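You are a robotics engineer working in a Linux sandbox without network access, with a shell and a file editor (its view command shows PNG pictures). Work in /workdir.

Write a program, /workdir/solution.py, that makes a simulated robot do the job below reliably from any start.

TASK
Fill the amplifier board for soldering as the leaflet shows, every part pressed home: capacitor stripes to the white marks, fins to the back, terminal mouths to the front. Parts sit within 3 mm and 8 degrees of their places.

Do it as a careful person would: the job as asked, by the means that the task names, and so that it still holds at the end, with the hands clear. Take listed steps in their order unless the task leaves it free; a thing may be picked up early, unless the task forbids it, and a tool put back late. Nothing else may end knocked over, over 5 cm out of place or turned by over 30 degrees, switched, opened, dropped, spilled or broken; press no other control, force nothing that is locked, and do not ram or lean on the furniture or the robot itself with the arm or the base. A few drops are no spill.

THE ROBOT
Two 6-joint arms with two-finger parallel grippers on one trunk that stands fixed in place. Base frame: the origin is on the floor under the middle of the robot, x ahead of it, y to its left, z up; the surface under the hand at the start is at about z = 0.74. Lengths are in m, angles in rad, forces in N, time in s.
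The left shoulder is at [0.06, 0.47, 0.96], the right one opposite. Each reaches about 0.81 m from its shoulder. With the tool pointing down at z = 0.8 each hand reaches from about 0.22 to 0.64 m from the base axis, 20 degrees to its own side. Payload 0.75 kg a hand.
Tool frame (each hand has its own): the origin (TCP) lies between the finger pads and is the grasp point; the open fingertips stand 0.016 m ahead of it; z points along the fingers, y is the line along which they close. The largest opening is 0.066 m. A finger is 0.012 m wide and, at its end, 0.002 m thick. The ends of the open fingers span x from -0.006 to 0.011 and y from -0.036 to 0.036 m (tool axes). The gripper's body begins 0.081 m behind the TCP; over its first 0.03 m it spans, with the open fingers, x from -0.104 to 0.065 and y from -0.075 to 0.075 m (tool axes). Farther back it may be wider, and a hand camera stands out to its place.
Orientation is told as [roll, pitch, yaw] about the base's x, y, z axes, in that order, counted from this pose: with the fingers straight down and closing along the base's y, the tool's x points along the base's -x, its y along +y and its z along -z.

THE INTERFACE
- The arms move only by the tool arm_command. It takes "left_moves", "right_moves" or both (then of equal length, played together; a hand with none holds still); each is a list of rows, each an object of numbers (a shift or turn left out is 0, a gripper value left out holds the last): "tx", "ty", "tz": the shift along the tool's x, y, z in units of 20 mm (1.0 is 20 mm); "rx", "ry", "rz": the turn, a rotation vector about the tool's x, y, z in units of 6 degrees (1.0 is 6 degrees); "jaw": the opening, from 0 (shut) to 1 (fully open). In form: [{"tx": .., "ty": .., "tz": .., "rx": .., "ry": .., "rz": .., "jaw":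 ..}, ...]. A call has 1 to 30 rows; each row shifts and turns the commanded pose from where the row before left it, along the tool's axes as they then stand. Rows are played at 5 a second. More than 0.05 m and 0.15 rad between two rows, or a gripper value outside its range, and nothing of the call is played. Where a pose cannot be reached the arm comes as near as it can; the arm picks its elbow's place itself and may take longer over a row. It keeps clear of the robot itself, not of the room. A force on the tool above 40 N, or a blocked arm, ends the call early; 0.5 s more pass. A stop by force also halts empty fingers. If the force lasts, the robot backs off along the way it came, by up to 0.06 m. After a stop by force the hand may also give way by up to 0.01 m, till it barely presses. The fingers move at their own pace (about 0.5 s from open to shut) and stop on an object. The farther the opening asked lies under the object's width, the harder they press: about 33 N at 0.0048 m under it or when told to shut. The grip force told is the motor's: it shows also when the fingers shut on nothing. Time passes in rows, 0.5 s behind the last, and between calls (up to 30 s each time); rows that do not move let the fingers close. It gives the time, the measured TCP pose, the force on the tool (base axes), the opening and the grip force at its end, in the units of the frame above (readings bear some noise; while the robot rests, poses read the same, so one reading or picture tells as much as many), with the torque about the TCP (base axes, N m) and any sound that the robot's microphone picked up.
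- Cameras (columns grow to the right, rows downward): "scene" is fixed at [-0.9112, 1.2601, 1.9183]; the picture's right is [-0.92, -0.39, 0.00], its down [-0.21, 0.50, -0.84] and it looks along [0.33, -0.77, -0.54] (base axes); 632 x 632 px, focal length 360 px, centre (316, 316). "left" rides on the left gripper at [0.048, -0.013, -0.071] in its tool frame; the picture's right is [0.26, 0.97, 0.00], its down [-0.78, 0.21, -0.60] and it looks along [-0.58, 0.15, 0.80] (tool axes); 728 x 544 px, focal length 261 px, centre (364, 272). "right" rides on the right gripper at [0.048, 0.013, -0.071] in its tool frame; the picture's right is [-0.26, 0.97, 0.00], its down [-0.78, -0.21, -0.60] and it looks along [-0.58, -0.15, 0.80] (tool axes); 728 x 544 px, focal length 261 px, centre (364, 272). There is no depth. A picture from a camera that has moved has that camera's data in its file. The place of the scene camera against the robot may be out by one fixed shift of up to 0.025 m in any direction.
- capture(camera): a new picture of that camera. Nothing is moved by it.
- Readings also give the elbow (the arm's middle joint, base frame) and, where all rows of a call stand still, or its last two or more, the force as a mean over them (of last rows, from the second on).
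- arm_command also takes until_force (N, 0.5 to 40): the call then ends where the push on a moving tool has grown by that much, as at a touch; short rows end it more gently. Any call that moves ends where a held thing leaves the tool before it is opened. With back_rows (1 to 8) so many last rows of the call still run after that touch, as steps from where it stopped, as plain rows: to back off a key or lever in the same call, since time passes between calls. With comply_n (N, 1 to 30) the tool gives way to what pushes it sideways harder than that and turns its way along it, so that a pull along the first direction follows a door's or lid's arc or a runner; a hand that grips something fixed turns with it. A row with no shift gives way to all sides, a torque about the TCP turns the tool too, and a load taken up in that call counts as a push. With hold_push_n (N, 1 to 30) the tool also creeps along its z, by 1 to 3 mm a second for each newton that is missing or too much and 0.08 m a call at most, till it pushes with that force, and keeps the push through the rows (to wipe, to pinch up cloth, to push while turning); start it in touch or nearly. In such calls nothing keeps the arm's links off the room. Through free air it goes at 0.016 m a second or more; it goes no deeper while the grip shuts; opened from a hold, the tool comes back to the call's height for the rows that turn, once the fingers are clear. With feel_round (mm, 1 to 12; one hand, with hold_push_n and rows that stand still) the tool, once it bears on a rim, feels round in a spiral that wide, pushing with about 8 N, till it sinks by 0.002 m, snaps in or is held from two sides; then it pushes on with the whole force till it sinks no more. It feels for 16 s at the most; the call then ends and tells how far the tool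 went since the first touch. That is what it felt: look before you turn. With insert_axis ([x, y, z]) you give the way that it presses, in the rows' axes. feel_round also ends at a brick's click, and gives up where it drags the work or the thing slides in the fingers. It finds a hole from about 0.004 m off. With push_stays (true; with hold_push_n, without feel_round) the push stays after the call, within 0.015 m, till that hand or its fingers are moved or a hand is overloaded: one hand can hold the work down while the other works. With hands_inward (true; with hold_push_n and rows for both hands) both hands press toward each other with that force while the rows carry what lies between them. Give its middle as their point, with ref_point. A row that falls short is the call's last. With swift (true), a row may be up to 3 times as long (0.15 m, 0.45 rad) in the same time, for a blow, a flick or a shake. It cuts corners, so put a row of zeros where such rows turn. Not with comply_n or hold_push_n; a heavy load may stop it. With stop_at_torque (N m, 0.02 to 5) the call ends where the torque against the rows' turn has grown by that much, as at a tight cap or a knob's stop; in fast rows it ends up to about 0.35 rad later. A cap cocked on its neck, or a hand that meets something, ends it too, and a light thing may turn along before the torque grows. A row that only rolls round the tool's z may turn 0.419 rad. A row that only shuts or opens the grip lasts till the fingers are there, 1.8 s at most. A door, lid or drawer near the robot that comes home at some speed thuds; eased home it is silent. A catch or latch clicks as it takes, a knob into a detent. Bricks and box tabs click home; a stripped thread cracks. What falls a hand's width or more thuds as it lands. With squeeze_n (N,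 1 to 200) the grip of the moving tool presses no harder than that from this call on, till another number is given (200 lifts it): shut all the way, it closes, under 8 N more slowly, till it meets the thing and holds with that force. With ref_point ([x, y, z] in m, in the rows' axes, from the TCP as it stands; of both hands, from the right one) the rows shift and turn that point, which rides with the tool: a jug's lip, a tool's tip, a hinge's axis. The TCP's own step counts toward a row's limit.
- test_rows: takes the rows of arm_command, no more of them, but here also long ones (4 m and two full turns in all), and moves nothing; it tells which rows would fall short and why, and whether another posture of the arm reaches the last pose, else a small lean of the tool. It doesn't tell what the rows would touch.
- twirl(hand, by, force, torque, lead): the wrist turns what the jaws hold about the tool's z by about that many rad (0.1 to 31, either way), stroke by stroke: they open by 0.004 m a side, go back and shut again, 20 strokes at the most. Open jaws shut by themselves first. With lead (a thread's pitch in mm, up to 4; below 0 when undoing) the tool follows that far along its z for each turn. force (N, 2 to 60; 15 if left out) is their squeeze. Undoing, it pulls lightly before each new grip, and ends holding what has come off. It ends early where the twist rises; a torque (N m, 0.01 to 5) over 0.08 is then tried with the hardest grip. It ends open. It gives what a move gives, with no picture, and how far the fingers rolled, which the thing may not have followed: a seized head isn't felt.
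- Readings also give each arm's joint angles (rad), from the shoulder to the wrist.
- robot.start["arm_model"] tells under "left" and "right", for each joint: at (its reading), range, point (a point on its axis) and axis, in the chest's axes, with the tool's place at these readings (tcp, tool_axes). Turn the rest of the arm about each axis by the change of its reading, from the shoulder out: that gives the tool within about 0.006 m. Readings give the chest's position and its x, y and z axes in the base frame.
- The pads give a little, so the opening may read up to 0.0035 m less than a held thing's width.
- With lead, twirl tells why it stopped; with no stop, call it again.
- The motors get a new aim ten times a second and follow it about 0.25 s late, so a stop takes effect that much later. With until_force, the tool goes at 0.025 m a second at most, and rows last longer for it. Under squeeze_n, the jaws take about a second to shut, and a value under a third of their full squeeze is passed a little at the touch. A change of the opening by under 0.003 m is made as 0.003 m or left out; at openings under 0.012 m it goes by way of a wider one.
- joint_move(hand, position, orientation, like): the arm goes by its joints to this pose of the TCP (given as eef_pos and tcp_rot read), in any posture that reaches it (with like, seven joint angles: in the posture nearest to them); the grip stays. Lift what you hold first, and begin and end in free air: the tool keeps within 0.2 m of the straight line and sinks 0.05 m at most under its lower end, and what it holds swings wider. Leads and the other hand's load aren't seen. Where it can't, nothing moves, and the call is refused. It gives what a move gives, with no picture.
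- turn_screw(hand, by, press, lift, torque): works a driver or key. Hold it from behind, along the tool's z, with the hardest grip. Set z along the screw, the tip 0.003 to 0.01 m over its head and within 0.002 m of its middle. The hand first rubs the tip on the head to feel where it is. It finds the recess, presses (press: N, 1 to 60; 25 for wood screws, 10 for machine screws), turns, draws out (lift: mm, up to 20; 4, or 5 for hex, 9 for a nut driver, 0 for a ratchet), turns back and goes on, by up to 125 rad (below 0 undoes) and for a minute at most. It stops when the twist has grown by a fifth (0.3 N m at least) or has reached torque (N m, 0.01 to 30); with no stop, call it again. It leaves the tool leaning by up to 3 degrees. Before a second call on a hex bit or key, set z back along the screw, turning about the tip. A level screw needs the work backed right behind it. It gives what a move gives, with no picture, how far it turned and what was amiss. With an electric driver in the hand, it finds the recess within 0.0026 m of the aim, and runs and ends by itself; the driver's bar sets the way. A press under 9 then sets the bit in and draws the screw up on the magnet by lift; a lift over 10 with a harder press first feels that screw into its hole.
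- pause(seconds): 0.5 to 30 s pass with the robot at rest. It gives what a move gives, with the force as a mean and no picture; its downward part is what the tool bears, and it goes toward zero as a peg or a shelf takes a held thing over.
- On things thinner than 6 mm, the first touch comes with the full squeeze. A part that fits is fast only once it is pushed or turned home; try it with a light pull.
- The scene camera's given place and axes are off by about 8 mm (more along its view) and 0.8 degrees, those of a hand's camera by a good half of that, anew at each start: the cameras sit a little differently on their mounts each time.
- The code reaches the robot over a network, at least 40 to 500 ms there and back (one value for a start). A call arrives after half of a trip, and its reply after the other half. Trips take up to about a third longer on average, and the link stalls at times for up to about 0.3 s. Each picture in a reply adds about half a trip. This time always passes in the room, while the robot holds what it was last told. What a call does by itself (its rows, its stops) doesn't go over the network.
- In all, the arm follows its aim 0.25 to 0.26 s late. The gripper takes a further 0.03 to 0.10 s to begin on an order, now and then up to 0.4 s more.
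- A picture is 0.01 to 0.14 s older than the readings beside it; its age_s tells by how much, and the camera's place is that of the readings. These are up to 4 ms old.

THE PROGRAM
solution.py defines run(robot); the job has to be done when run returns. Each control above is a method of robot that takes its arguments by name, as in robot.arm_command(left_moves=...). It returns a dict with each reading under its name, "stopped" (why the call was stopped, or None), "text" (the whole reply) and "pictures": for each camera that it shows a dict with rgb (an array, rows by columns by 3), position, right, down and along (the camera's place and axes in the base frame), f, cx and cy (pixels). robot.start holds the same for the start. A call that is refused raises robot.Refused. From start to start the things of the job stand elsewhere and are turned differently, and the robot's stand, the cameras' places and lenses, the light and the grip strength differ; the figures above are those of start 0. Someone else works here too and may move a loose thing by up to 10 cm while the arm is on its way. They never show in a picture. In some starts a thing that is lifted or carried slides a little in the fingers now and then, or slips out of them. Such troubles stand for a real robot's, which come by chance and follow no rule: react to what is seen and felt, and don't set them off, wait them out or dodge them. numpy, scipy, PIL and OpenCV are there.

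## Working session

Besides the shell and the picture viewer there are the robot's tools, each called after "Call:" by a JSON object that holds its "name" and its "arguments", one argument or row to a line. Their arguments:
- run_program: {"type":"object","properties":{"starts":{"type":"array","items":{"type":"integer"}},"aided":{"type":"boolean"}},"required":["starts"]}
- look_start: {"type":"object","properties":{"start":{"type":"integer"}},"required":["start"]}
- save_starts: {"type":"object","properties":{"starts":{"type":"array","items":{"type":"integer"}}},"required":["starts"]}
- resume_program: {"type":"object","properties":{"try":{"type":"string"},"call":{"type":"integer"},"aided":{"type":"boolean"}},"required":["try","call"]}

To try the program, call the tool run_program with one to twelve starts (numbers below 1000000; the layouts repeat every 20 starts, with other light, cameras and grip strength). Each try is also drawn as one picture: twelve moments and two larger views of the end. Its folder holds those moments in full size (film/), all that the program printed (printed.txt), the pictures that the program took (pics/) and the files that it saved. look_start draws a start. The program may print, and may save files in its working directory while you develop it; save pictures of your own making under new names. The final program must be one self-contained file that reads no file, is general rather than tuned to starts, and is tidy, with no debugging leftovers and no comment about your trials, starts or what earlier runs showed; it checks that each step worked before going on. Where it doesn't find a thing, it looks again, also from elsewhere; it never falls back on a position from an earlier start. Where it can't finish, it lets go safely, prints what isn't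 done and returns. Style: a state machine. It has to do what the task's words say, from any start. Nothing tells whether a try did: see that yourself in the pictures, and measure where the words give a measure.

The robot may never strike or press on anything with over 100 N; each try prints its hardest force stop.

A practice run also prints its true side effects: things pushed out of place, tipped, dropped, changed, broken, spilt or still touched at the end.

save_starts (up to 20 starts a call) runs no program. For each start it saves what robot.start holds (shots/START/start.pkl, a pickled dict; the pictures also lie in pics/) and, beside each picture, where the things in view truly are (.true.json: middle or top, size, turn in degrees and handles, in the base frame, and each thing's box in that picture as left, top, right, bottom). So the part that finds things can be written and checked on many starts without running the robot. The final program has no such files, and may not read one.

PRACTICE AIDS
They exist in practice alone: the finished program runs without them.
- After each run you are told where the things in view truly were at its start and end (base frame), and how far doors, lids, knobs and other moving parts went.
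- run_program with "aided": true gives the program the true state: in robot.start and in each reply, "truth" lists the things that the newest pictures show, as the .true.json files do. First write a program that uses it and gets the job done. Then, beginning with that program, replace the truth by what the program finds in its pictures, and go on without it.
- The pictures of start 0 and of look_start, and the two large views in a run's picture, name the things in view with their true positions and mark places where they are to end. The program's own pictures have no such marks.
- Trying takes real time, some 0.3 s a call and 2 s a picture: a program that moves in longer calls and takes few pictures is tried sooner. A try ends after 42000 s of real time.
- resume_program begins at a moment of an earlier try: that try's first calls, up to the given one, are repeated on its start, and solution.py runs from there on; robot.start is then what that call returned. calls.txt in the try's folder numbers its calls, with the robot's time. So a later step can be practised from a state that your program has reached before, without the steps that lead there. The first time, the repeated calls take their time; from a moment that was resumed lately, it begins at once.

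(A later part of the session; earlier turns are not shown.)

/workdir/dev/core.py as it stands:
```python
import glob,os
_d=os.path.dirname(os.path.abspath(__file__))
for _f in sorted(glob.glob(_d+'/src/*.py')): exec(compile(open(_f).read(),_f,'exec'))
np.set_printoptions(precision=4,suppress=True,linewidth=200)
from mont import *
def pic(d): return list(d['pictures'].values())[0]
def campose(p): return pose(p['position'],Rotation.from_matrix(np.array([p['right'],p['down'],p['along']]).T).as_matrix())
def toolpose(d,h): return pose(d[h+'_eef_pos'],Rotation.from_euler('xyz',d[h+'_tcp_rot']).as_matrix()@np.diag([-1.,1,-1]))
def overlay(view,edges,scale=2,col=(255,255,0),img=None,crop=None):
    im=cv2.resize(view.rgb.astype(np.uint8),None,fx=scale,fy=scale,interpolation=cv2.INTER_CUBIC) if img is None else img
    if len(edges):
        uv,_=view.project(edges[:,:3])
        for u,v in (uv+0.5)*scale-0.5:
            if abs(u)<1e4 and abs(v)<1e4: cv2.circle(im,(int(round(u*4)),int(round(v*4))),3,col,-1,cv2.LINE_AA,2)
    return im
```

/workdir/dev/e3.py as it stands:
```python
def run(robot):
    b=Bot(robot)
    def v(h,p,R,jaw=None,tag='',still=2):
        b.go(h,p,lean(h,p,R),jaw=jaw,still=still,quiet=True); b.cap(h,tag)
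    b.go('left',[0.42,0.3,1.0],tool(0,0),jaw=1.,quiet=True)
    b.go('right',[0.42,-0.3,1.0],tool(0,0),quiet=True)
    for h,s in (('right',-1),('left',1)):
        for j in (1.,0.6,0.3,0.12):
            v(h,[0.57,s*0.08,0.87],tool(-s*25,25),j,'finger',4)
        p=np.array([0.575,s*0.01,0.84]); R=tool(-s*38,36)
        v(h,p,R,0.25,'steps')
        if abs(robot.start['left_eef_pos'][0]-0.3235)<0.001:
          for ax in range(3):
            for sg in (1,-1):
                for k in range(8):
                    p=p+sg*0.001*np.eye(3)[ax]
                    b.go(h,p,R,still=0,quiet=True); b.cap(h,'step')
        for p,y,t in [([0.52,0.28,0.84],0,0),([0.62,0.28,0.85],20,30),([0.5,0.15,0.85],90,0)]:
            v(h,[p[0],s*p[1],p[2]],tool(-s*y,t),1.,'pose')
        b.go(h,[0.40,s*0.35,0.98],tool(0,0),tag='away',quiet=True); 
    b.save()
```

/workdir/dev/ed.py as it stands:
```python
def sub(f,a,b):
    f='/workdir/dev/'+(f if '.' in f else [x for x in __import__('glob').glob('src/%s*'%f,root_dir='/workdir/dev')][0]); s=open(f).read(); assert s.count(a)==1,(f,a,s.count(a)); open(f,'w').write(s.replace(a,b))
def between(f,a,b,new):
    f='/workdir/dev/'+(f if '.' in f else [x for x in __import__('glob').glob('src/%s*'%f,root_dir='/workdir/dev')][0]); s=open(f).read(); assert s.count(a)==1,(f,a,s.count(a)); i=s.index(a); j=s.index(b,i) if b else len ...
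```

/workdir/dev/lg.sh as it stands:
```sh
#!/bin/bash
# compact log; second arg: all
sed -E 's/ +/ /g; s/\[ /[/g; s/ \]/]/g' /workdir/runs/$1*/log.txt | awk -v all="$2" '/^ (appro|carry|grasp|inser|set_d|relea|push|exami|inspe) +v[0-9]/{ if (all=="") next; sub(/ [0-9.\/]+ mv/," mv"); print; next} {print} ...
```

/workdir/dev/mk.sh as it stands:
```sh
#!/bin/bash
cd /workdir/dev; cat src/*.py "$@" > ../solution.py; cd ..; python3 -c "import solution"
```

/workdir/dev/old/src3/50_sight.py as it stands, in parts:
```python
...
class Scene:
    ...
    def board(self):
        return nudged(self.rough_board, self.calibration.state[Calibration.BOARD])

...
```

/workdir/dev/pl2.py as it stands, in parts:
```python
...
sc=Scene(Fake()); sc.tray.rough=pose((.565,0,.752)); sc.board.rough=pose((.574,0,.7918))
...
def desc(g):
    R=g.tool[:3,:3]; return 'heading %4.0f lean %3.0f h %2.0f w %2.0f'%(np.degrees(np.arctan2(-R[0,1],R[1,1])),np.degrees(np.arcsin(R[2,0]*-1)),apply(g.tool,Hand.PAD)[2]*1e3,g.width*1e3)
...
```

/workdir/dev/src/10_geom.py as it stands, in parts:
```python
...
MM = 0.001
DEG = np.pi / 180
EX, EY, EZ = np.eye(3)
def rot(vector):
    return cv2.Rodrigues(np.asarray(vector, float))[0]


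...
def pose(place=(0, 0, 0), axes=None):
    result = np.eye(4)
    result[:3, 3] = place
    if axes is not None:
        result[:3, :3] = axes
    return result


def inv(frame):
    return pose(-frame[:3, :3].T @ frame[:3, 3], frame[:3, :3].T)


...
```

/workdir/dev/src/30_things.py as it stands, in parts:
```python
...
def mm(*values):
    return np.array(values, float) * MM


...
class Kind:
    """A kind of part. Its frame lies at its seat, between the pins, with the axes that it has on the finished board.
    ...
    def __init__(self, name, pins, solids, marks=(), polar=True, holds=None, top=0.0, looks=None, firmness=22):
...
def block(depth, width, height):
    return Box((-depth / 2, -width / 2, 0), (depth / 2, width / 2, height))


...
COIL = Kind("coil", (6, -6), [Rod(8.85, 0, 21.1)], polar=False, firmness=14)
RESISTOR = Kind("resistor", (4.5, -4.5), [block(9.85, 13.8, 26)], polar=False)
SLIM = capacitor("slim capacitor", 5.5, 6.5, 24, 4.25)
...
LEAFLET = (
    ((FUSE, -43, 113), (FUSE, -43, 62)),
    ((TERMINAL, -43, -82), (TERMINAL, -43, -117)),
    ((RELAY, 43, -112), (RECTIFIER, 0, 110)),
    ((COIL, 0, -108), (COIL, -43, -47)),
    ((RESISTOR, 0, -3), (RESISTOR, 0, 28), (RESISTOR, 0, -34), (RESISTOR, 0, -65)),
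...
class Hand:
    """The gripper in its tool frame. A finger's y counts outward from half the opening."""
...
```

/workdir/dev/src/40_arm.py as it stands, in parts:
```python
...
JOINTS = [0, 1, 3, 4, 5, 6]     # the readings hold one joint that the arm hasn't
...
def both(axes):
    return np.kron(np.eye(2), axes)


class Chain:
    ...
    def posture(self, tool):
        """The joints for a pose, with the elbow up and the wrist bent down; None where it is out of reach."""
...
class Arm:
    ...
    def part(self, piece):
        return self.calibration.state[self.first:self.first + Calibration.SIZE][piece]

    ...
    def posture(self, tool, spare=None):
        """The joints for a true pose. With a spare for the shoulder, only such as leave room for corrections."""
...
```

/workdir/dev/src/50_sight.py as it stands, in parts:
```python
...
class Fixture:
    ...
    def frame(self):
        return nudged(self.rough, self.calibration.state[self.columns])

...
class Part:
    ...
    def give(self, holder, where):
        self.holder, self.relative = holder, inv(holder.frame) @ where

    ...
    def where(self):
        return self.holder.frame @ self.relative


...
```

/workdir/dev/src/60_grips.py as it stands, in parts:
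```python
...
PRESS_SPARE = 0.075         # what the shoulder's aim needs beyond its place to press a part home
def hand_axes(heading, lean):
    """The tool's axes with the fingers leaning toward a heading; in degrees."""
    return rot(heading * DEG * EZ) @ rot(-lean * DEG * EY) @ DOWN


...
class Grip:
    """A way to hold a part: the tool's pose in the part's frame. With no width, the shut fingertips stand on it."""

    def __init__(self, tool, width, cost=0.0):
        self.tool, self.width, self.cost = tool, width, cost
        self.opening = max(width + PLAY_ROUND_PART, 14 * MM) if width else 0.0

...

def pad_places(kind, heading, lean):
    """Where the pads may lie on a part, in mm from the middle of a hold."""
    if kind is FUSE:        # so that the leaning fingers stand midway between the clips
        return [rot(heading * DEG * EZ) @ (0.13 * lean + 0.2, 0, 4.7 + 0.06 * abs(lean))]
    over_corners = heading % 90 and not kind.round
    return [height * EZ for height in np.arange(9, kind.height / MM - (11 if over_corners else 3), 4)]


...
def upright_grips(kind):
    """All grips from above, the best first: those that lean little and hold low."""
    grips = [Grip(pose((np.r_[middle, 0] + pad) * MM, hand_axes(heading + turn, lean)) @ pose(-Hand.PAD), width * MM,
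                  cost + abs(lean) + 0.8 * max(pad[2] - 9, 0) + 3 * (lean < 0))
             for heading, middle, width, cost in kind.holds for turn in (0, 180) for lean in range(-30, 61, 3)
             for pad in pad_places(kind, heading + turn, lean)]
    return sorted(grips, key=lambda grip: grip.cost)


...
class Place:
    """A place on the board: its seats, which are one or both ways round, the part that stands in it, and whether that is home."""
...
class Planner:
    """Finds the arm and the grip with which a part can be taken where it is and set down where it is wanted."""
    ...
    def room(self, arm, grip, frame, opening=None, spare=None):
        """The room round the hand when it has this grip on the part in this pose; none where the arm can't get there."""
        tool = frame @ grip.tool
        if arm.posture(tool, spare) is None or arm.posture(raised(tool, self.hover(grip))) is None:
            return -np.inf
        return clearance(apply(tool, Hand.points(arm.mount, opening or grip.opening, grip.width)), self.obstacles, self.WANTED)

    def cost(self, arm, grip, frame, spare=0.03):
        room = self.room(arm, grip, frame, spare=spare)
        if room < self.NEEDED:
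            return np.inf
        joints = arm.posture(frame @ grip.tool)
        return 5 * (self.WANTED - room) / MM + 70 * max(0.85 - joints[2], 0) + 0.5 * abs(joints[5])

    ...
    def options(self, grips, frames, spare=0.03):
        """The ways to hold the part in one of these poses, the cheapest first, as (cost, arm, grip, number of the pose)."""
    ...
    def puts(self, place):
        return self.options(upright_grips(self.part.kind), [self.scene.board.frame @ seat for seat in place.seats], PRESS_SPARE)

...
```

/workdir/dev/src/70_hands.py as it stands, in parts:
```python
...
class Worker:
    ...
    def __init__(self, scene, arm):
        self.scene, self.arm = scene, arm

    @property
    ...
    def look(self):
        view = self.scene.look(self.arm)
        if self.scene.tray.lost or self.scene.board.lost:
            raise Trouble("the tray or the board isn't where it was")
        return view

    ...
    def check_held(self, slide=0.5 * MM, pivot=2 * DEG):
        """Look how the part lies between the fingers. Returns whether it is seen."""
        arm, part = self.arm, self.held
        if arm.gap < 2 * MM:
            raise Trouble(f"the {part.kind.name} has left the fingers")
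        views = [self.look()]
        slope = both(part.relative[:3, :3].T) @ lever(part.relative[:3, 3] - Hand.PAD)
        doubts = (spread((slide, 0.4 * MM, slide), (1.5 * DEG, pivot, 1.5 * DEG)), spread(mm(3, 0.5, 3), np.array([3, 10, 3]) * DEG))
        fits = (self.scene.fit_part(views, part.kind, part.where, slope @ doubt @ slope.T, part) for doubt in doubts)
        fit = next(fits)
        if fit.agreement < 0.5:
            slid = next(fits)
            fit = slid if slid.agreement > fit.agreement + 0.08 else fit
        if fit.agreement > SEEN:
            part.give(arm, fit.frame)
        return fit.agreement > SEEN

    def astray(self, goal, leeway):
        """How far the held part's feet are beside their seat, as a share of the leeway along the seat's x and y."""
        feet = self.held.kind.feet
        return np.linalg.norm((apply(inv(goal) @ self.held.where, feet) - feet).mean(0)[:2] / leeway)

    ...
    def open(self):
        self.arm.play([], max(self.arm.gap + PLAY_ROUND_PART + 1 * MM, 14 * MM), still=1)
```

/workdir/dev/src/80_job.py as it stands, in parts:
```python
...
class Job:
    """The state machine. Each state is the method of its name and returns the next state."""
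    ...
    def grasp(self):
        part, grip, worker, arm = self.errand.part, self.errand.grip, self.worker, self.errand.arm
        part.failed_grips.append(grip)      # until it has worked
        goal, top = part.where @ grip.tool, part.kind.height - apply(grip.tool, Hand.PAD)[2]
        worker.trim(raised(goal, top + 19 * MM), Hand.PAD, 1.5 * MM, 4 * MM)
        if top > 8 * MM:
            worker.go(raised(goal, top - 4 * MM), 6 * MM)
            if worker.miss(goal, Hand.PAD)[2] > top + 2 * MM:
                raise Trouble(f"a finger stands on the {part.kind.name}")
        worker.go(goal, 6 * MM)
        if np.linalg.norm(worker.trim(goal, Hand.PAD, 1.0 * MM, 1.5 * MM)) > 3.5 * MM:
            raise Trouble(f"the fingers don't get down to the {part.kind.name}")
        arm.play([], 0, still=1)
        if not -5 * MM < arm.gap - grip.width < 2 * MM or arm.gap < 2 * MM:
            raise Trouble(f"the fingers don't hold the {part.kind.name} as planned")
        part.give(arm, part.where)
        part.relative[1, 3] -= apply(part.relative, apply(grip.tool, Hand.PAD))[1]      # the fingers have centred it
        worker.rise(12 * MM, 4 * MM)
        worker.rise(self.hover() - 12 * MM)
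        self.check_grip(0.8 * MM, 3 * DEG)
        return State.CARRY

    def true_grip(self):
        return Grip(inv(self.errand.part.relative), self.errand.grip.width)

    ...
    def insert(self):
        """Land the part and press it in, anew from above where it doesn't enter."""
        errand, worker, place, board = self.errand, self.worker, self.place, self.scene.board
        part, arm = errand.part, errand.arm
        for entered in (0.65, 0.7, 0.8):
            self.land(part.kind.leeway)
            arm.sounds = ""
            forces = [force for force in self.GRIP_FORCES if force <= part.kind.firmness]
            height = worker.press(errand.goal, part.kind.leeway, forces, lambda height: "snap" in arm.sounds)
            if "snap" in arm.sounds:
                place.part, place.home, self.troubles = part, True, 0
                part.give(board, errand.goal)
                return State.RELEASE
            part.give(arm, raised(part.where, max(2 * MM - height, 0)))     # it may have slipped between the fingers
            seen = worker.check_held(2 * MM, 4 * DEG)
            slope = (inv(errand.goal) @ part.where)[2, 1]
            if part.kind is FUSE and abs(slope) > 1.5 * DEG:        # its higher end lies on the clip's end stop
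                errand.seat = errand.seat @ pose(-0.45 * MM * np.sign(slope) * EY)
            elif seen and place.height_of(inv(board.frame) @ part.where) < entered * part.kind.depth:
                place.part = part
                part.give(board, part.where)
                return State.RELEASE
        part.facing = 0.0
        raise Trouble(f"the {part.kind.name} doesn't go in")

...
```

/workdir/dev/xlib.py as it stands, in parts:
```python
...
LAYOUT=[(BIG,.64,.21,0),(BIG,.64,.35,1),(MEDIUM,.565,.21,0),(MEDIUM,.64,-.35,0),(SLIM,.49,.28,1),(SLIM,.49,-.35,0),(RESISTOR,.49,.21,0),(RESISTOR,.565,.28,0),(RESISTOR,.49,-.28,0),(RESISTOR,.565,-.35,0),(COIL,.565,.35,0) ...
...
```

```bash
cd /workdir/dev && cat > t13.py <<'E'
from pl2 import *
print([(k.name[:5],x,y) for k,x,y,f in LAYOUT])
def fill(n):
    for k,x,y in [p for s in LEAFLET for p in s][:n]:
        p=min((p for p in sc.parts if p.kind is k and p.holder is sc.tray),key=lambda p:np.linalg.norm(p.where[:2,3]-(sc.board.frame[:2,3]+mm(x,y)))); p.give(sc.board,sc.board.frame@pose(mm(x,y,0)))
fill(8)
R=[p for p in sc.parts if p.kind is RESISTOR]
for p in R:
    P=Planner(sc,p); o=P.options(upright_grips(RESISTOR),[p.where]); print(p.where[:2,3],len(o),[(x[1].name[0],desc(x[2]),round(x[0])) for x in o[:1]])
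for y,p in zip((-3,28,-34),R): p.give(sc.board,sc.board.frame@pose(mm(0,y,0)))
P=Planner(sc,R[3]); o=P.puts(Place(RESISTOR,0,-65)); print(len(o))
for x in o[::4][:20]: print(x[1].name,desc(x[2]),round(x[0]),x[3])
E
python3 t13.py
```

```text
[('big c', 0.64, 0.21), ('big c', 0.64, 0.35), ('mediu', 0.565, 0.21), ('mediu', 0.64, -0.35), ('slim ', 0.49, 0.28), ('slim ', 0.49, -0.35), ('resis', 0.49, 0.21), ('resis', 0.565, 0.28), ('resis', 0.49, -0.28), ('resis', 0.565, -0.35), ('coil', 0.565, 0.35), ('coil', 0.565, -0.21), ('trans', 0.64, 0.28), ('trans', 0.64, -0.21), ('relay', 0.64, -0.28), ('recti', 0.49, 0.35), ('termi', 0.49, -0.21), ('termi', 0.565, -0.28), ('fuse', 0.4592, 0.045), ('fuse', 0.4592, -0.045)]
[0.49 0.21] 361 [('l', 'heading  -90 lean  -0 h  9 w 10', 1)]
[0.56 0.28] 320 [('l', 'heading  -90 lean  -0 h  9 w 10', 1)]
[ 0.49 -0.28] 375 [('r', 'heading   90 lean  -0 h  9 w 10', 1)]
[ 0.56 -0.35] 336 [('r', 'heading   90 lean  -0 h  9 w 10', 1)]
170
right heading   -0 lean  33 h 13 w 14 41 0
right heading   -0 lean  30 h 17 w 14 43 0
right heading   -0 lean  33 h 17 w 14 43 0
right heading   -0 lean  36 h 13 w 14 44 0
right heading   -0 lean  27 h 13 w 14 45 0
right heading   -0 lean  27 h 17 w 14 46 0
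right heading   -0 lean  36 h 17 w 14 46 0
right heading   -0 lean  33 h 21 w 14 46 0
right heading   -0 lean -27 h 17 w 14 47 1
right heading   -0 lean  27 h  9 w 14 48 0
right heading   -0 lean -27 h  9 w 14 48 1
right heading   -0 lean  24 h 13 w 14 49 0
right heading   -0 lean  36 h 21 w 14 49 0
right heading   90 lean  42 h 13 w 10 49 0
right heading   90 lean  39 h 13 w 10 50 0
right heading   -0 lean -27 h 21 w 14 50 1
right heading   90 lean  42 h  9 w 10 50 0
right heading   90 lean  45 h  9 w 10 50 0
right heading   90 lean  36 h 13 w 10 51 0
right heading   90 lean  36 h  9 w 10 51 0
```

```bash
cd /workdir/dev && cat > t13.py <<'E'
from pl2 import *
def fill(n):
    for k,x,y in [p for s in LEAFLET for p in s][:n]:
        p=min((p for p in sc.parts if p.kind is k and p.holder is sc.tray),key=lambda p:np.linalg.norm(p.where[:2,3]-(sc.board.frame[:2,3]+mm(x,y)))); p.give(sc.board,sc.board.frame@pose(mm(x,y,0)))
fill(8)
R=[p for p in sc.parts if p.kind is RESISTOR]
P=Planner(sc,R[0]); seat=sc.board.frame@pose(mm(0,-3,0))
for arm in sc.arms:
  for hd in (0,-90*arm.side):
    for lean in range(24,61,6):
        g=Grip(pose(mm(0,0,13),hand_axes(hd,lean))@pose(-Hand.PAD),(13.8 if hd==0 else 9.85)*MM)
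        q=arm.posture(seat@g.tool); print(arm.name,hd,lean,None if q is None else q.round(2),'room %.1f'%(P.room(arm,g,seat)*1e3),'cost %.0f'%P.cost(arm,g,seat,PRESS_SPARE),[ '%.1f'%(Planner(sc,p).room(arm,g,p.where)*1e3)+' %.0f'%Planner(sc,p).cost(arm,g,p.where) for p in R if p.where[1,3]*arm.side>0])
E
python3 t13.py
```

```text
left 0 24 None room -inf cost inf ['4.0 1', '4.0 0']
left 0 30 None room -inf cost inf ['4.0 1', '4.0 0']
left 0 36 None room -inf cost inf ['4.0 1', '4.0 1']
left 0 42 None room -inf cost inf ['4.0 1', '4.0 1']
left 0 48 [ 0.92  1.19  0.6  -0.82  0.94  1.28] room 4.0 cost inf ['4.0 1', '4.0 1']
left 0 54 [ 0.94  1.17  0.71 -1.01  0.89  1.46] room 4.0 cost inf ['4.0 1', '4.0 1']
left 0 60 [ 0.96  1.16  0.79 -1.19  0.87  1.64] room 2.8 cost inf ['4.0 1', '4.0 1']
left -90 24 None room -inf cost inf ['4.0 1', '4.0 1']
left -90 30 None room -inf cost inf ['4.0 1', '4.0 1']
left -90 36 None room -inf cost inf ['4.0 1', '4.0 1']
left -90 42 None room -inf cost inf ['4.0 1', '4.0 1']
left -90 48 None room -inf cost inf ['4.0 1', '4.0 1']
left -90 54 None room -inf cost inf ['4.0 1', '4.0 1']
left -90 60 None room -inf cost inf ['2.8 7', '1.0 inf']
right 0 24 None room -inf cost inf ['4.0 0', '4.0 0']
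right 0 30 None room -inf cost inf ['4.0 1', '4.0 0']
right 0 36 None room -inf cost inf ['4.0 1', '4.0 inf']
right 0 42 [ 0.9   1.21  0.51 -0.66  1.02  1.13] room 4.0 cost inf ['4.0 1', '4.0 inf']
right 0 48 [ 0.92  1.16  0.67 -0.84  0.92  1.31] room 4.0 cost inf ['4.0 1', '4.0 1']
right 0 54 [ 0.94  1.14  0.77 -1.03  0.87  1.49] room 4.0 cost 6 ['4.0 1', '4.0 1']
right 0 60 [ 0.95  1.14  0.84 -1.22  0.85  1.67] room 2.8 cost 8 ['4.0 1', '4.0 1']
right 90 24 None room -inf cost inf ['4.0 1', '4.0 1']
right 90 30 None room -inf cost inf ['4.0 1', '4.0 1']
right 90 36 None room -inf cost inf ['4.0 1', '4.0 1']
right 90 42 None room -inf cost inf ['4.0 1', '4.0 1']
right 90 48 None room -inf cost inf ['4.0 1', '4.0 1']
right 90 54 None room -inf cost inf ['4.0 1', '4.0 1']
right 90 60 None room -inf cost inf ['4.0 1', '4.0 1']
```

```bash
cd /workdir/dev && for s in 2 3 6 9 10; do echo == $s; ./lg.sh 022_start$s | awk '/^[a-z]/{p=($1=="resistor")} p' | grep -v '^stock' | cut -c1-150 | head -20; done; for r in ../runs/02[01]*; do ./lg.sh $(basename $r) | grep -A2 '^resistor \[0. -3.\]' | cut -c1-150| head -6; done
```

```text
== 2
resistor [0. -3.] [0.2 280.1] left hd -36 ln 30 h 13 -> board call 441 t 1081
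 TROUBLE GRASP the resistor is held so that the hand has no room at its seat call 452
 RECOVER -> CARRY 454 home 8
 land [0.4 -1. 5.] [-0.2 -0. -0.1] calls 5
 set_ 3:0.5,-0.3,1.5(3) 5:0.1,0.1,-0.6(7)
resistor [0. -3.] [-0.1 279.9] left hd -36 ln 30 h 13 -> board call 469 t 1136
 TROUBLE GRASP the resistor is held so that the hand has no room at its seat call 477
 RECOVER -> CARRY 479 home 8
 land [0.3 -0.4 5.6] [-0.2 -0.2 -0.1] calls 2
 set_ 3:0.5,-0.3,3.2(4) 5:-0.1,-0.4,-0.1(2)
resistor [0. -3.] [-0.3 280.1] left hd -36 ln 30 h 13 -> board call 491 t 1180
 TROUBLE GRASP the resistor is held so that the hand has no room at its seat call 500
 RECOVER -> CARRY 502 home 8
 land [0.2 -0.5 5.8] [-0.2 0.1 0.3] calls 2
 set_ 3:0.9,-0.3,4.5(2) 5:-0.1,0.6,1.2(4) 7:-0.7,1.4,-1.0(11)
resistor [0. -3.] [0.1 281.4] left hd -36 ln 30 h 13 -> board call 515 t 1236
 TROUBLE GRASP the resistor is held so that the hand has no room at its seat call 527
 RECOVER -> CARRY 529 home 8
 land [0. -0.9 6.1] [-0.3 -0.3 0.1] calls 2
 set_ 3:0.4,-0.5,5.9(10) 5:0.4,-0.5,5.7(13) 7:0.4,-0.4,5.4(14)
== 3
resistor [0. -3.] [0.3 280.1] left hd -36 ln 33 h 13 -> board call 767 t 2207
 land [1.2 0.1 6.9] [-0.3 -0.2 0.1] calls 12
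 inse 5:0.8,0.6,5.3(10) 10:0.4,0.9,5.3(12) 14:0.3,1.4,5.0(18) 18:-0.0,1.6,5.0(24) 22:-0.3,1.7,4.6(29)
 land [1. -0.1 6.4] [-0.2 -0.2 0.] calls 2
 inse 5:0.8,0.1,5.1(8) 10:0.5,0.3,5.0(16) 14:-0.0,0.7,4.8(19) 18:-0.5,0.9,4.5(26) 22:-1.6,0.7,3.2(29) 22:-2.5,0.3,1.8(30) 22:-3.1,0.4,0.9(30) 22:-3.7,
 land [-0.4 0.4 5.9] [-0.2 0.2 -0.1] calls 3
 inse 5:-2.1,1.3,0.5(9) 5:-2.0,1.3,0.6(9) 5:-1.2,1.0,0.4(9) 10:-0.8,1.3,0.2(14) 14:-1.3,1.6,0.0(16) 18:-1.7,1.7,0.2(22) 18:-1.9,1.7,0.1(24) 22:-2.0,1.
 TROUBLE INSERT the resistor doesn't go in call 829
 RECOVER -> LAY_DOWN 831 home 6
 LAY_DOWN -> CHOOSE 835 home 6
resistor [0. -3.] [0.4 -350.] right hd 36 ln 30 h 13 -> board call 835 t 2486
 land [-0.7 -1.1 6.4] [-0.1 0.1 0.] calls 11
 inse 5:-0.8,0.3,6.1(6) 10:-0.6,0.2,5.8(14) 14:-0.8,0.3,5.6(16) 18:-0.9,0.0,5.0(18) 22:-1.0,0.1,2.5(22)
 land [1.1 -0.3 6.2] [0.3 -0.5 0.] calls 3
 inse 5:0.8,-0.7,3.2(8) 10:0.5,-0.8,-1.0(9)S
resistor [0. 28.] [-74.8 210.] left hd -0 ln 36 h 13 -> board call 885 t 2618
 land [0.2 1.1 6.4] [0.4 -0.1 0.1] calls 5
 inse 5:0.0,0.8,4.5(10) 10:0.3,1.1,-0.6(12)S
resistor [0. -34.] [-74.8 -279.9] right hd 36 ln 24 h 13 -> board call 910 t 2699
 land [-0.3 -0.2 6.5] [0.2 -0.4 0.2] calls 11
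== 6
resistor [0. -3.] [0.2 280.] left hd -36 ln 33 h 13 -> board call 375 t 1133
 land [-0.2 -1.1 6.7] [-0.4 -0.1 -0.2] calls 5
 inse 5:0.4,-0.5,5.6(9) 10:0.5,0.1,5.1(15) 14:-0.9,1.1,-1.2(16)S
resistor [0. 28.] [-74.9 209.9] left hd -36 ln 27 h 13 -> board call 403 t 1221
 land [1. 0. 5.9] [-0.3 -0.1 0.2] calls 5
 inse 5:0.8,0.7,2.8(11) 10:0.1,1.2,-1.0(16)S
resistor [0. -34.] [-74.8 -279.9] right hd -0 ln 36 h 13 -> board call 434 t 1315
 land [-0.5 0.2 6.2] [-0.1 -0.2 -0.2] calls 14
 inse 5:0.0,2.3,6.1(8)
 TROUBLE INSERT the resistor is held so that the hand has no room at its seat call 474
 RECOVER -> CARRY 476 home 10
 land [-0.2 1.5 7.2] [0.1 0. 0.] calls 5
 set_ 3:0.2,1.2,4.2(2) 5:0.4,0.0,0.6(3)
resistor [0. -34.] [-0.1 -204.6] right hd -0 ln 36 h 13 -> board call 491 t 1495
 land [0.5 -1.2 8.] [0.2 -0.6 -0.] calls 8
 inse 5:0.9,-0.8,5.2(9) 10:0.7,-0.9,3.5(12) 14:0.7,-0.8,-0.0(17)S
resistor [0. -65.] [0.1 -350.] right hd -0 ln 27 h 17 -> board call 520 t 1599
 land [1. 0.8 8.] [0.4 -0.1 -0.5] calls 5
 inse 5:1.1,0.5,6.1(8) 10:1.0,0.3,5.3(13) 14:0.6,-0.4,0.1(16)S
== 9
resistor [0. -3.] [0.3 280.] left hd -36 ln 30 h 13 -> board call 586 t 1636
 land [0.9 0.5 6.4] [-0.2 -0.1 -0.2] calls 16
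 inse 5:0.8,0.5,4.2(10) 10:0.8,0.1,2.3(12) 14:-0.3,-0.1,-1.9(17)S
resistor [0. 28.] [-74.8 210.1] left hd -36 ln 24 h 13 -> board call 631 t 1773
 land [-0.5 -1.3 5.5] [-0.4 -0.2 -0.1] calls 14
 inse 5:0.9,-1.5,3.8(8) 10:1.1,-1.7,3.3(16) 14:0.6,-1.9,3.1(20) 18:0.3,-2.1,2.8(22) 22:0.0,-2.1,2.1(31)
 TROUBLE INSERT the resistor isn't seen between the fingers call 673
 RECOVER -> CARRY 675 home 8
 TROUBLE CARRY the resistor isn't seen between the fingers call 677
 RECOVER -> CARRY 679 home 8
 TROUBLE CARRY the resistor isn't seen between the fingers call 681
 RECOVER -> CARRY 683 home 8
 TROUBLE CARRY the resistor isn't seen between the fingers call 685
 RECOVER -> CARRY 687 home 8
 TROUBLE CARRY the resistor isn't seen between the fingers call 689
 RECOVER -> CARRY 691 home 8
 TROUBLE CARRY the resistor isn't seen between the fingers call 693
 RECOVER -> CARRY 695 home 8
 TROUBLE CARRY the resistor isn't seen between the fingers call 697
 RECOVER -> CARRY 699 home 8
== 10
resistor [0. -3.] [0. 280.1] left hd -36 ln 33 h 13 -> board call 453 t 1097
 land [0.8 -0.5 7.9] [-0.3 -0.1 0.] calls 5
 inse 5:1.1,0.2,5.5(9) 10:0.1,1.0,2.7(11) 14:-0.9,1.0,-0.1(16)S
resistor [0. 28.] [-74.8 210.1] left hd -36 ln 27 h 13 -> board call 478 t 1163
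 land [-0. 0.8 6.3] [0. 0.1 0.1] calls 11
 inse 5:-0.4,0.6,5.5(10) 10:-0.2,0.7,4.7(16) 14:-1.4,0.5,-1.7(15)S
resistor [0. -34.] [-74.9 -280.] right hd -0 ln 36 h 13 -> board call 518 t 1259
 land [0.4 0.5 6.8] [0. -0.2 0.1] calls 11
 inse 5:0.3,0.3,3.5(9) 10:0.3,-0.4,-0.4(11)S
resistor [0. -65.] [0.2 -349.9] right hd -0 ln 27 h 17 -> board call 553 t 1349
 TROUBLE INSERT the resistor is held so that the hand has no room at its seat call 576
 RECOVER -> CARRY 578 home 11
 land [0.8 -0.2 5.] [0.1 -0.4 0.] calls 2
 set_ 3:-0.2,-0.9,0.7(2)
resistor [0. -65.] [0.9 -204.7] right hd -0 ln 27 h 17 -> board call 589 t 1415
 TROUBLE INSERT the resistor is held so that the hand has no room at its seat call 604
 RECOVER -> CARRY 606 home 11
 land [-0.5 -0.2 5.7] [0.2 0. 0.] calls 3
 set_ 3:-1.1,0.2,0.6(1)
resistor [0. -65.] [0.1 -205.] right hd -0 ln 27 h 17 -> board call 618 t 1484
resistor [0. -3.] [0.2 280.1] left hd -36 ln 30 h 13 -> board call 342 t 895
 press v78 0.80/0.87 mv 0.2 fit 0.65 [0. 0. -0.1] [0. -0. 0.1] gap 15.8 ([0.578, -0.001], -89.0, 1, 0.804)
 land [0.7 -0.3 7.1] [-0.1 -0. -0.1] calls 20
```

```bash
cd /workdir/dev && cat > t14.py <<'E'
from xv import *
from pl2 import sc
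for r in sorted(glob.glob('../runs/02[012]_*')):
    try: V,C=pickle.load(open(r+'/x.pkl','rb'))
    except Exception: continue
    out=[]
    for arm in sc.arms:
        d=[]
        for v in V:
            if v['hand']==arm.name and abs(v['tool'][1,3])<0.12 and v['tool'][2,3]<0.86 and v['tool'][0,3]>0.5:
                k=v['n']-1
                while C[k][0]=='capture': k-=1
                q=np.array(C[k][2][arm.name+'_joint angles'])[JOINTS]
                # tool in nominal board frame
                T=pose((.574,0,.7918))@inv(v['board'])@v['tool']; n=arm.chain.posture(T)
                if n is not None: d.append(q-n)
        out.append((np.median(d,0)[1:3]*1e3).round() if d else None)
    print(r[8:],out)
E
python3 t14.py
```

```text
020_start2 [array([-44.,  79.]), None]
021_start2 [array([-50.,  95.]), array([-44.,  77.])]
021_start3 [array([ 2., -8.]), None]
021_start6 [array([  7., -14.]), None]
021_start8 [array([-23.,  48.]), None]
022_start10 [array([-9., 10.]), array([  9., -16.])]
022_start2 [array([-41.,  76.]), array([-42.,  73.])]
022_start3 [array([-13.,  25.]), array([-38.,  79.])]
022_start6 [array([ 5., -7.]), array([-3.,  6.])]
022_start8 [array([ 38., -71.]), None]
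022_start9 [array([-99., 185.]), array([  52., -101.])]
```

```bash
cd /workdir/dev && grep -n -B3 -A6 "arctan2\|diagonal" old/v21/30_things.py | head -40
```

```text
51-        elif holds is None:
52-            depth, width = (body.high - body.low)[:2] / MM
53-            holds = [(0, (0, 0), width, 3), (90, (0, 0), depth, 0)]
54:            holds += [(side * np.arctan2(depth, width) / DEG, (0, 0), np.hypot(depth, width), 15) for side in (-1, 1)]
55-        self.holds = holds
56-        self.feet, self.depth = (np.outer(self.pins, EY) - PIN_LENGTH * EZ, PIN_LENGTH) if pins else (mm((0, 15, 0), (0, -15, 0)), 3.5 * MM)
57-        rim = np.vstack([solid.edges(10 * np.array(eye))[:, 0:3] for solid in solids for eye in ((1, 1, 1), (-1, -1, -1))])
58-        self.skin = skin(np.vstack([rim] + [self.feet]), 4 * MM)
59-
60-    def outline(self, eye):
```

```bash
cd /workdir/dev && python3 - <<'E'
from ed import *
sub('30','''RESISTOR = Kind("resistor", (4.5, -4.5), [block(9.85, 13.8, 26)], polar=False)''',
'''RESISTOR = Kind("resistor", (4.5, -4.5), [block(9.85, 13.8, 26)], polar=False,
                holds=[(0, (0, 0), 13.8, 3), (90, (0, 0), 9.85, 0)] + [(side * 35.5, (0, 0), 16.95, 42) for side in (-1, 1)])''')
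sub('60','''    def __init__(self, tool, width, cost=0.0):
        self.tool, self.width, self.cost = tool, width, cost
''','''    def __init__(self, tool, width, cost=0.0, firmness=0):
        self.tool, self.width, self.cost, self.firmness = tool, width, cost, firmness
''')
sub('60','''    over_corners = heading % 90 and not kind.round
    return [height * EZ for height in np.arange(9, kind.height / MM - (11 if over_corners else 3), 4)]
''','''    return [height * EZ for height in np.arange(9, kind.height / MM - (11 if over_corners(kind, heading) else 3), 4)]
''')
sub('60','''def pad_places(''','''def over_corners(kind, heading):
    return heading % 90 != 0 and not kind.round


def pad_places(''')
sub('60',"cost + abs(lean) + 0.8 * max(pad[2] - 9, 0) + 3 * (lean < 0))","cost + abs(lean) + 0.8 * max(pad[2] - 9, 0) + 3 * (lean < 0), 14 if over_corners(kind, heading) else kind.firmness)")
sub('80',"if force <= part.kind.firmness]","if force <= errand.grip.firmness]")
sub('70','''        views = [self.look()]
        slope = both(''','''        if arm.gap < self.gap_at_grasp - 1.5 * MM and not part.kind.round:
            self.lay_flat(part)
        views = [self.look()]
        slope = both(''')
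sub('70','''    def astray(''','''    def lay_flat(self, part):
        """The fingers have closed further, so the part has turned between them until its sides lie on the pads."""
        heading, middle, width, _ = min(part.kind.holds[:2], key=lambda hold: abs(hold[2] * MM - self.arm.gap - 1 * MM))
        closing, middle = part.relative[1, :3], pose(mm(*middle, 0))
        turn = (np.arctan2(-closing[0], closing[1]) - heading * DEG + np.pi / 2) % np.pi - np.pi / 2
        part.relative = part.relative @ middle @ pose(axes=rot(turn * EZ)) @ inv(middle)
        self.gap_at_grasp = self.arm.gap

    def astray(''')
sub('70',"        self.scene, self.arm = scene, arm\n","        self.scene, self.arm, self.gap_at_grasp = scene, arm, 0.0\n")
sub('80',"        part.give(arm, part.where)\n        part.relative[1, 3]","        worker.gap_at_grasp = arm.gap\n        part.give(arm, part.where)\n        part.relative[1, 3]")
E
for s in 2 3 6 9 10; do ./lg.sh 022_start$s all | awk '/^[a-z]/{k=$1 " " $2 " " $(NF-10)} /^ (grasp|carry|inser) /{for(i=1;i<=NF;i++) if($i=="gap") printf "%s ", $(i+1)} /^[a-z]/{printf "| %s ", substr($1,1,4)}'; echo; done | cut -c1-700; python3 pl2.py | tail -26
```

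```text
| stoc | fuse 8.7 8.7 8.7 | fuse 8.7 8.7 | fuse 8.7 8.7 8.7 | term 11.8 11.8 | term 11.8 11.8 11.8 | term 11.8 11.8 11.8 | rela 27.9 27.9 | rela 27.9 27.9 27.9 | rect 4.7 4.7 4.7 | rect 4.7 4.7 4.7 | coil 16.4 16.4 16.4 | coil 16.4 16.4 16.4 | resi 15.8 15.8 | resi 15.8 15.8 | resi 15.8 15.8 | resi 15.8 15.8 | resi 15.8 15.8 | resi 15.8 15.8 | resi 15.8 15.8 | resi 15.8 15.8 | resi 12.7 12.7 | resi 12.7 12.7 | resi 12.7 12.7 | resi 12.7 12.7 | resi 12.7 12.7 12.7 | resi 12.7 12.7 12.7 | resi 12.7 12.7 12.7 | resi 12.7 12.7 12.7 12.7 | resi 12.7 12.7 12.7 12.7 | resi 12.7 12.7 12.7 | resi 12.7 12.7 12.7 12.7 | resi 12.7 12.7 12.7 12.7 | resi 12.7 12.7 12.7 | resi 12.7 12.7 12.7 13.0 12.7 13.0
| stoc | fuse 8.6 8.6 8.6 8.6 8.6 | fuse 8.6 8.6 | fuse 8.6 8.6 | fuse 8.6 8.6 | fuse 8.6 8.6 8.6 | stoc | stoc | stoc | stoc | term 11.8 11.8 11.8 | term 11.8 11.8 11.8 | term 11.8 11.8 11.8 | rela 27.8 27.8 | rela 27.8 27.8 27.8 | rect 4.8 4.8 | rect 4.8 4.8 | rect 4.8 4.8 4.8 | coil 16.3 16.2 16.2 16.6 | stoc | stoc | stoc | stoc | coil 16.4 16.4 16.4 | resi 15.7 15.0 15.0 12.8 12.8 13.0 13.0 12.8 | resi 15.7 15.7 15.7 15.7 15.7 | resi 12.8 12.8 12.8 | resi 15.7 15.7 15.7 15.7 15.7 | stoc | stoc | stoc | stoc | stoc | stoc | stoc | stoc | slim 11.5 11.5 11.5 | slim 11.6 11.6 11.6 | medi 16.6 16.6 | medi 16.4 16.4 | medi 16.3 16.3 | medi 16.6 16.6 16.6 | medi 16.6 16.6 16.6 16.6 16.6 | tra
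| stoc | fuse 8.5 8.5 8.5 | fuse 8.5 8.5 | fuse 8.5 8.5 8.5 | term 11.8 11.8 11.8 | term 11.8 11.8 11.8 | rela 27.8 27.8 | rela 27.8 27.8 27.8 | rect 4.8 4.8 4.8 | coil 16.6 16.6 16.6 | coil 16.6 16.6 16.6 | resi 15.5 15.5 15.5 | resi 15.5 15.5 15.5 | resi 12.9 12.9 12.9 12.9 12.9 12.9 | resi 12.9 12.9 12.9 | resi 12.9 12.9 12.9 | slim 11.5 11.5 11.5 | slim 11.5 11.5 11.5 11.5 11.5 | medi 16.3 16.3 16.3 | medi 16.6 16.6 16.6 | tran 22.9 22.9 | tran 24.1 24.1 24.1 | tran 22.9 22.9 22.9 | big 28.1 28.1 | big 28.1 28.1 28.1 28.1 | big 28.5 28.5 28.5 | big 28.1 28.1 28.1 
| stoc | fuse 8.5 8.5 8.5 8.5 8.5 | fuse | fuse 8.5 8.5 8.5 | stoc | stoc | stoc | stoc | term 11.8 11.8 11.8 | term 18.8 18.8 18.8 | term 11.8 11.8 11.8 | rela 27.9 27.9 | rela 27.9 27.9 27.9 | rect 4.8 4.8 4.8 4.8 | rect 4.8 4.8 4.8 | coil 16.5 16.5 16.5 | coil 16.4 16.4 16.4 16.2 | resi 15.7 15.7 15.7 | resi 15.7 15.7 15.7 8.8 8.8 8.8 8.8 8.8 8.8 8.8 8.8 8.8 8.8 8.8 | resi 15.7 15.7 15.7 | resi 12.7 12.7 12.7 12.7 12.7 12.7 12.7 | slim 11.5 11.5 11.5 | slim 11.5 11.5 11.5 | medi 16.4 16.4 16.4 16.4 | medi 16.4 16.2 16.4 16.4 | medi 16.4 16.4 16.4 16.4 | medi 16.4 16.4 16.4 16.5 | medi 16.7 16.7 | medi 16.7 16.5 16.5 | medi 16.4 16.5 16.5 | medi 16.4 16.4 16.4 16.5 | medi 16.4 16.4 16.4 | 
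| stoc | fuse 8.5 8.5 8.5 | fuse 8.5 8.5 | fuse 8.5 8.5 8.5 | term 11.8 11.8 11.8 | term 11.8 11.8 | term 11.8 11.8 11.8 11.8 | term 11.8 11.8 11.8 | rela 27.8 27.8 | rela 27.8 27.8 27.8 | rect 4.8 4.8 4.8 | coil 16.6 16.6 16.6 | coil 16.3 16.3 16.3 | resi 15.5 15.5 15.5 | resi 15.5 15.5 15.5 | resi 12.9 12.9 12.9 | resi 12.9 12.9 12.9 12.9 | resi 12.9 12.9 12.9 12.9 | resi 12.9 12.9 12.9 12.9 | resi 12.9 12.9 12.9 | slim 11.5 11.5 11.5 | slim 11.5 11.5 11.5 | medi 16.3 16.3 16.3 16.3 | medi 16.3 16.3 | medi 16.3 16.3 | medi 16.3 16.3 | medi 16.3 16.3 | medi 16.3 16.3 16.3 | medi 16.6 16.6 16.6 | tran 22.9 22.9 | tran 24.1 24.1 24.1 | tran 22.9 22.9 | tran 22.9 22.9 22.9 22.9 | tran 22.9 22.
resistor          [ 0. -0.] [0.56 0.28] left heading  -36 lean  33 h 13 w 17 -> [ 0.57 -0.  ] 1.0 costs 78 0 11 t 4
      push right heading   45 lean  36 h 32 w  0 36 90
resistor          [0.   0.03] [0.49 0.21] left heading   -0 lean  45 h 13 w 14 -> [0.57 0.03] 1.0 costs 51 1 2 t 3
      push left heading  -45 lean  30 h 32 w  0 32 95
resistor          [ 0.   -0.03] [ 0.49 -0.28] right heading   -0 lean  42 h 13 w 14 -> [ 0.57 -0.03] 1.0 costs 48 1 3 t 2
      push right heading   45 lean  30 h 32 w  0 30 94
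resistor          [ 0.   -0.07] [ 0.56 -0.35] right heading   -0 lean  30 h 13 w 14 -> [ 0.57 -0.07] 1.0 costs 36 0 6 t 1
      push right heading   45 lean  24 h 32 w  0 25 102
slim capacitor    [0.   0.06] [0.49 0.28] left heading  150 lean -24 h  9 w 13 -> [0.57 0.06] 1.0 costs 27 0 1 t 7
      push left heading  -45 lean  24 h 29 w  0 26 101
slim capacitor    [-0.04 -0.01] [ 0.49 -0.35] right heading   60 lean  24 h 13 w 13 -> [ 0.53 -0.01] 1.0 costs 27 1 2 t 4
      push right heading   45 lean  24 h 29 w  0 25 155
medium capacitor  [0.04 0.02] [0.56 0.21] left heading  -50 lean  42 h 21 w 18 -> [0.62 0.02] 1.0 costs 52 1 3 t 9
      push left heading  -45 lean  42 h 37 w  0 43 41
medium capacitor  [-0.04  0.02] [ 0.64 -0.35] right heading   60 lean  33 h 17 w 18 -> [0.53 0.02] 1.0 costs 39 1 0 t 7
      push left heading  -45 lean  24 h 37 w  0 24 157
transistor        [ 0.04 -0.02] [0.64 0.28] left heading   -0 lean  12 h 13 w 24 -> [0.41 0.04] 1.0 costs 18 2 1 t 3
transistor        [ 0.04 -0.02] [0.41 0.04] right heading   41 lean  39 h 13 w 25 -> [ 0.61 -0.02] 1.0 costs 57 0 12 t 1
      push right heading   45 lean  45 h 38 w  0 45 39
transistor        [ 0.04 -0.06] [ 0.64 -0.21] right heading   -0 lean  42 h 13 w 24 -> [ 0.61 -0.06] 1.0 costs 48 1 9 t 0
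      push right heading   30 lean  36 h 38 w  0 36 49
big capacitor     [0.04 0.07] [0.64 0.35] left heading  -50 lean  -6 h  9 w 30 -> [0.56 0.35] 1.0 costs 9 1 0 t 27
big capacitor     [0.04 0.07] [0.64 0.21] left heading  -30 lean  33 h 13 w 30 -> [0.62 0.07] 1.0 costs 36 0 2 t 10
      push left heading  -30 lean  36 h 47 w  0 36 50
big capacitor     [0.04 0.11] [0.56 0.35] left heading  -20 lean  27 h 13 w 30 -> [0.62 0.11] 1.0 costs 30 0 0 t 6
      push left heading  -30 lean  27 h 47 w  0 27 81awk: cmd. line:1: (FILENAME=- FNR=326) fatal: attempt to access field -1
```

```bash
cd /workdir/dev && python3 - <<'E'
from ed import *
sub('70',"self.gap_at_grasp - 1.5 * MM","self.gap_at_grasp - 1.0 * MM")
sub('80',"worker.gap_at_grasp = arm.gap\n","worker.gap_at_grasp = max(arm.gap, grip.width - 1.4 * MM)\n")
sub('80',"return Grip(inv(self.errand.part.relative), self.errand.grip.width)","return Grip(inv(self.errand.part.relative), self.errand.arm.gap + 1 * MM)")
import pickle
print({s:pickle.load(open(f'../shots/{s}/start.pkl','rb'))['left_eef_pos'] for s in (4,5,7)})
E
python3 rs3.py 022_start6 022_start9 2>&1 | tail -8
```

```text
{4: [0.2971, 0.1934, 1.1037], 5: [0.325, 0.1376, 1.0444], 7: [0.3034, 0.1839, 1.1019]}
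022_start6 20 34 big  0.74 f30 p0.00, big  0.70 f30 p0.00, tran 0.59 f30 p0.00, rela 0.70 f20 p0.00, medi 0.76 f30 p0.03, tran 0.51 f30 p0.00, term 0.64 f29 p0.00, medi 0.65 f27 p0.11, slim 0.69 f30 p0.03, coil 0.68 f10 p0.00, resi 0.68 f10 p0.04, resi 0.66 f10 p0.00, term 0.51 f15 p0.00, slim 0.62 f17 p0.01, rect 0.59 f23 p0.01, resi 0.66 f10 p0.02, resi 0.60 f10 p0.01, coil 0.65 f10 p0.00, fuse 0.74 f10 p0.00, fuse 0.73 f10 p0.00 | ghosts 
022_start9 20 30 big  0.64 f30 p0.00, big  0.59 f30 p0.00, tran 0.54 f30 p0.00, medi 0.67 f29 p0.00, slim 0.66 f30 p0.02, medi 0.55 f28 p0.11, rela 0.63 f9 p0.00, term 0.57 f30 p0.00, tran 0.45 f30 p0.00, term 0.47 f15 p0.00, rect 0.53 f18 p0.01, resi 0.60 f10 p0.02, resi 0.57 f10 p0.00, coil 0.57 f10 p0.00, slim 0.48 f11 p0.00, resi 0.47 f10 p0.00, coil 0.55 f10 p0.00, resi 0.43 f10 p0.00, fuse 0.66 f10 p0.00, fuse 0.60 f10 p0.00 | ghosts 
```

```bash
cd /workdir/dev && cat > hook.py <<'E'
_run=run
def run(robot):
    if abs(robot.start['left_eef_pos'][2]-1.1037)<4e-4 or abs(robot.start['left_eef_pos'][2]-1.0444)<4e-4:
        Job.GRIP_FORCES=(5,8); print('forced push')
    _run(robot)
E
./mk.sh dbg.py hook.py
```

```text
(no output)
```

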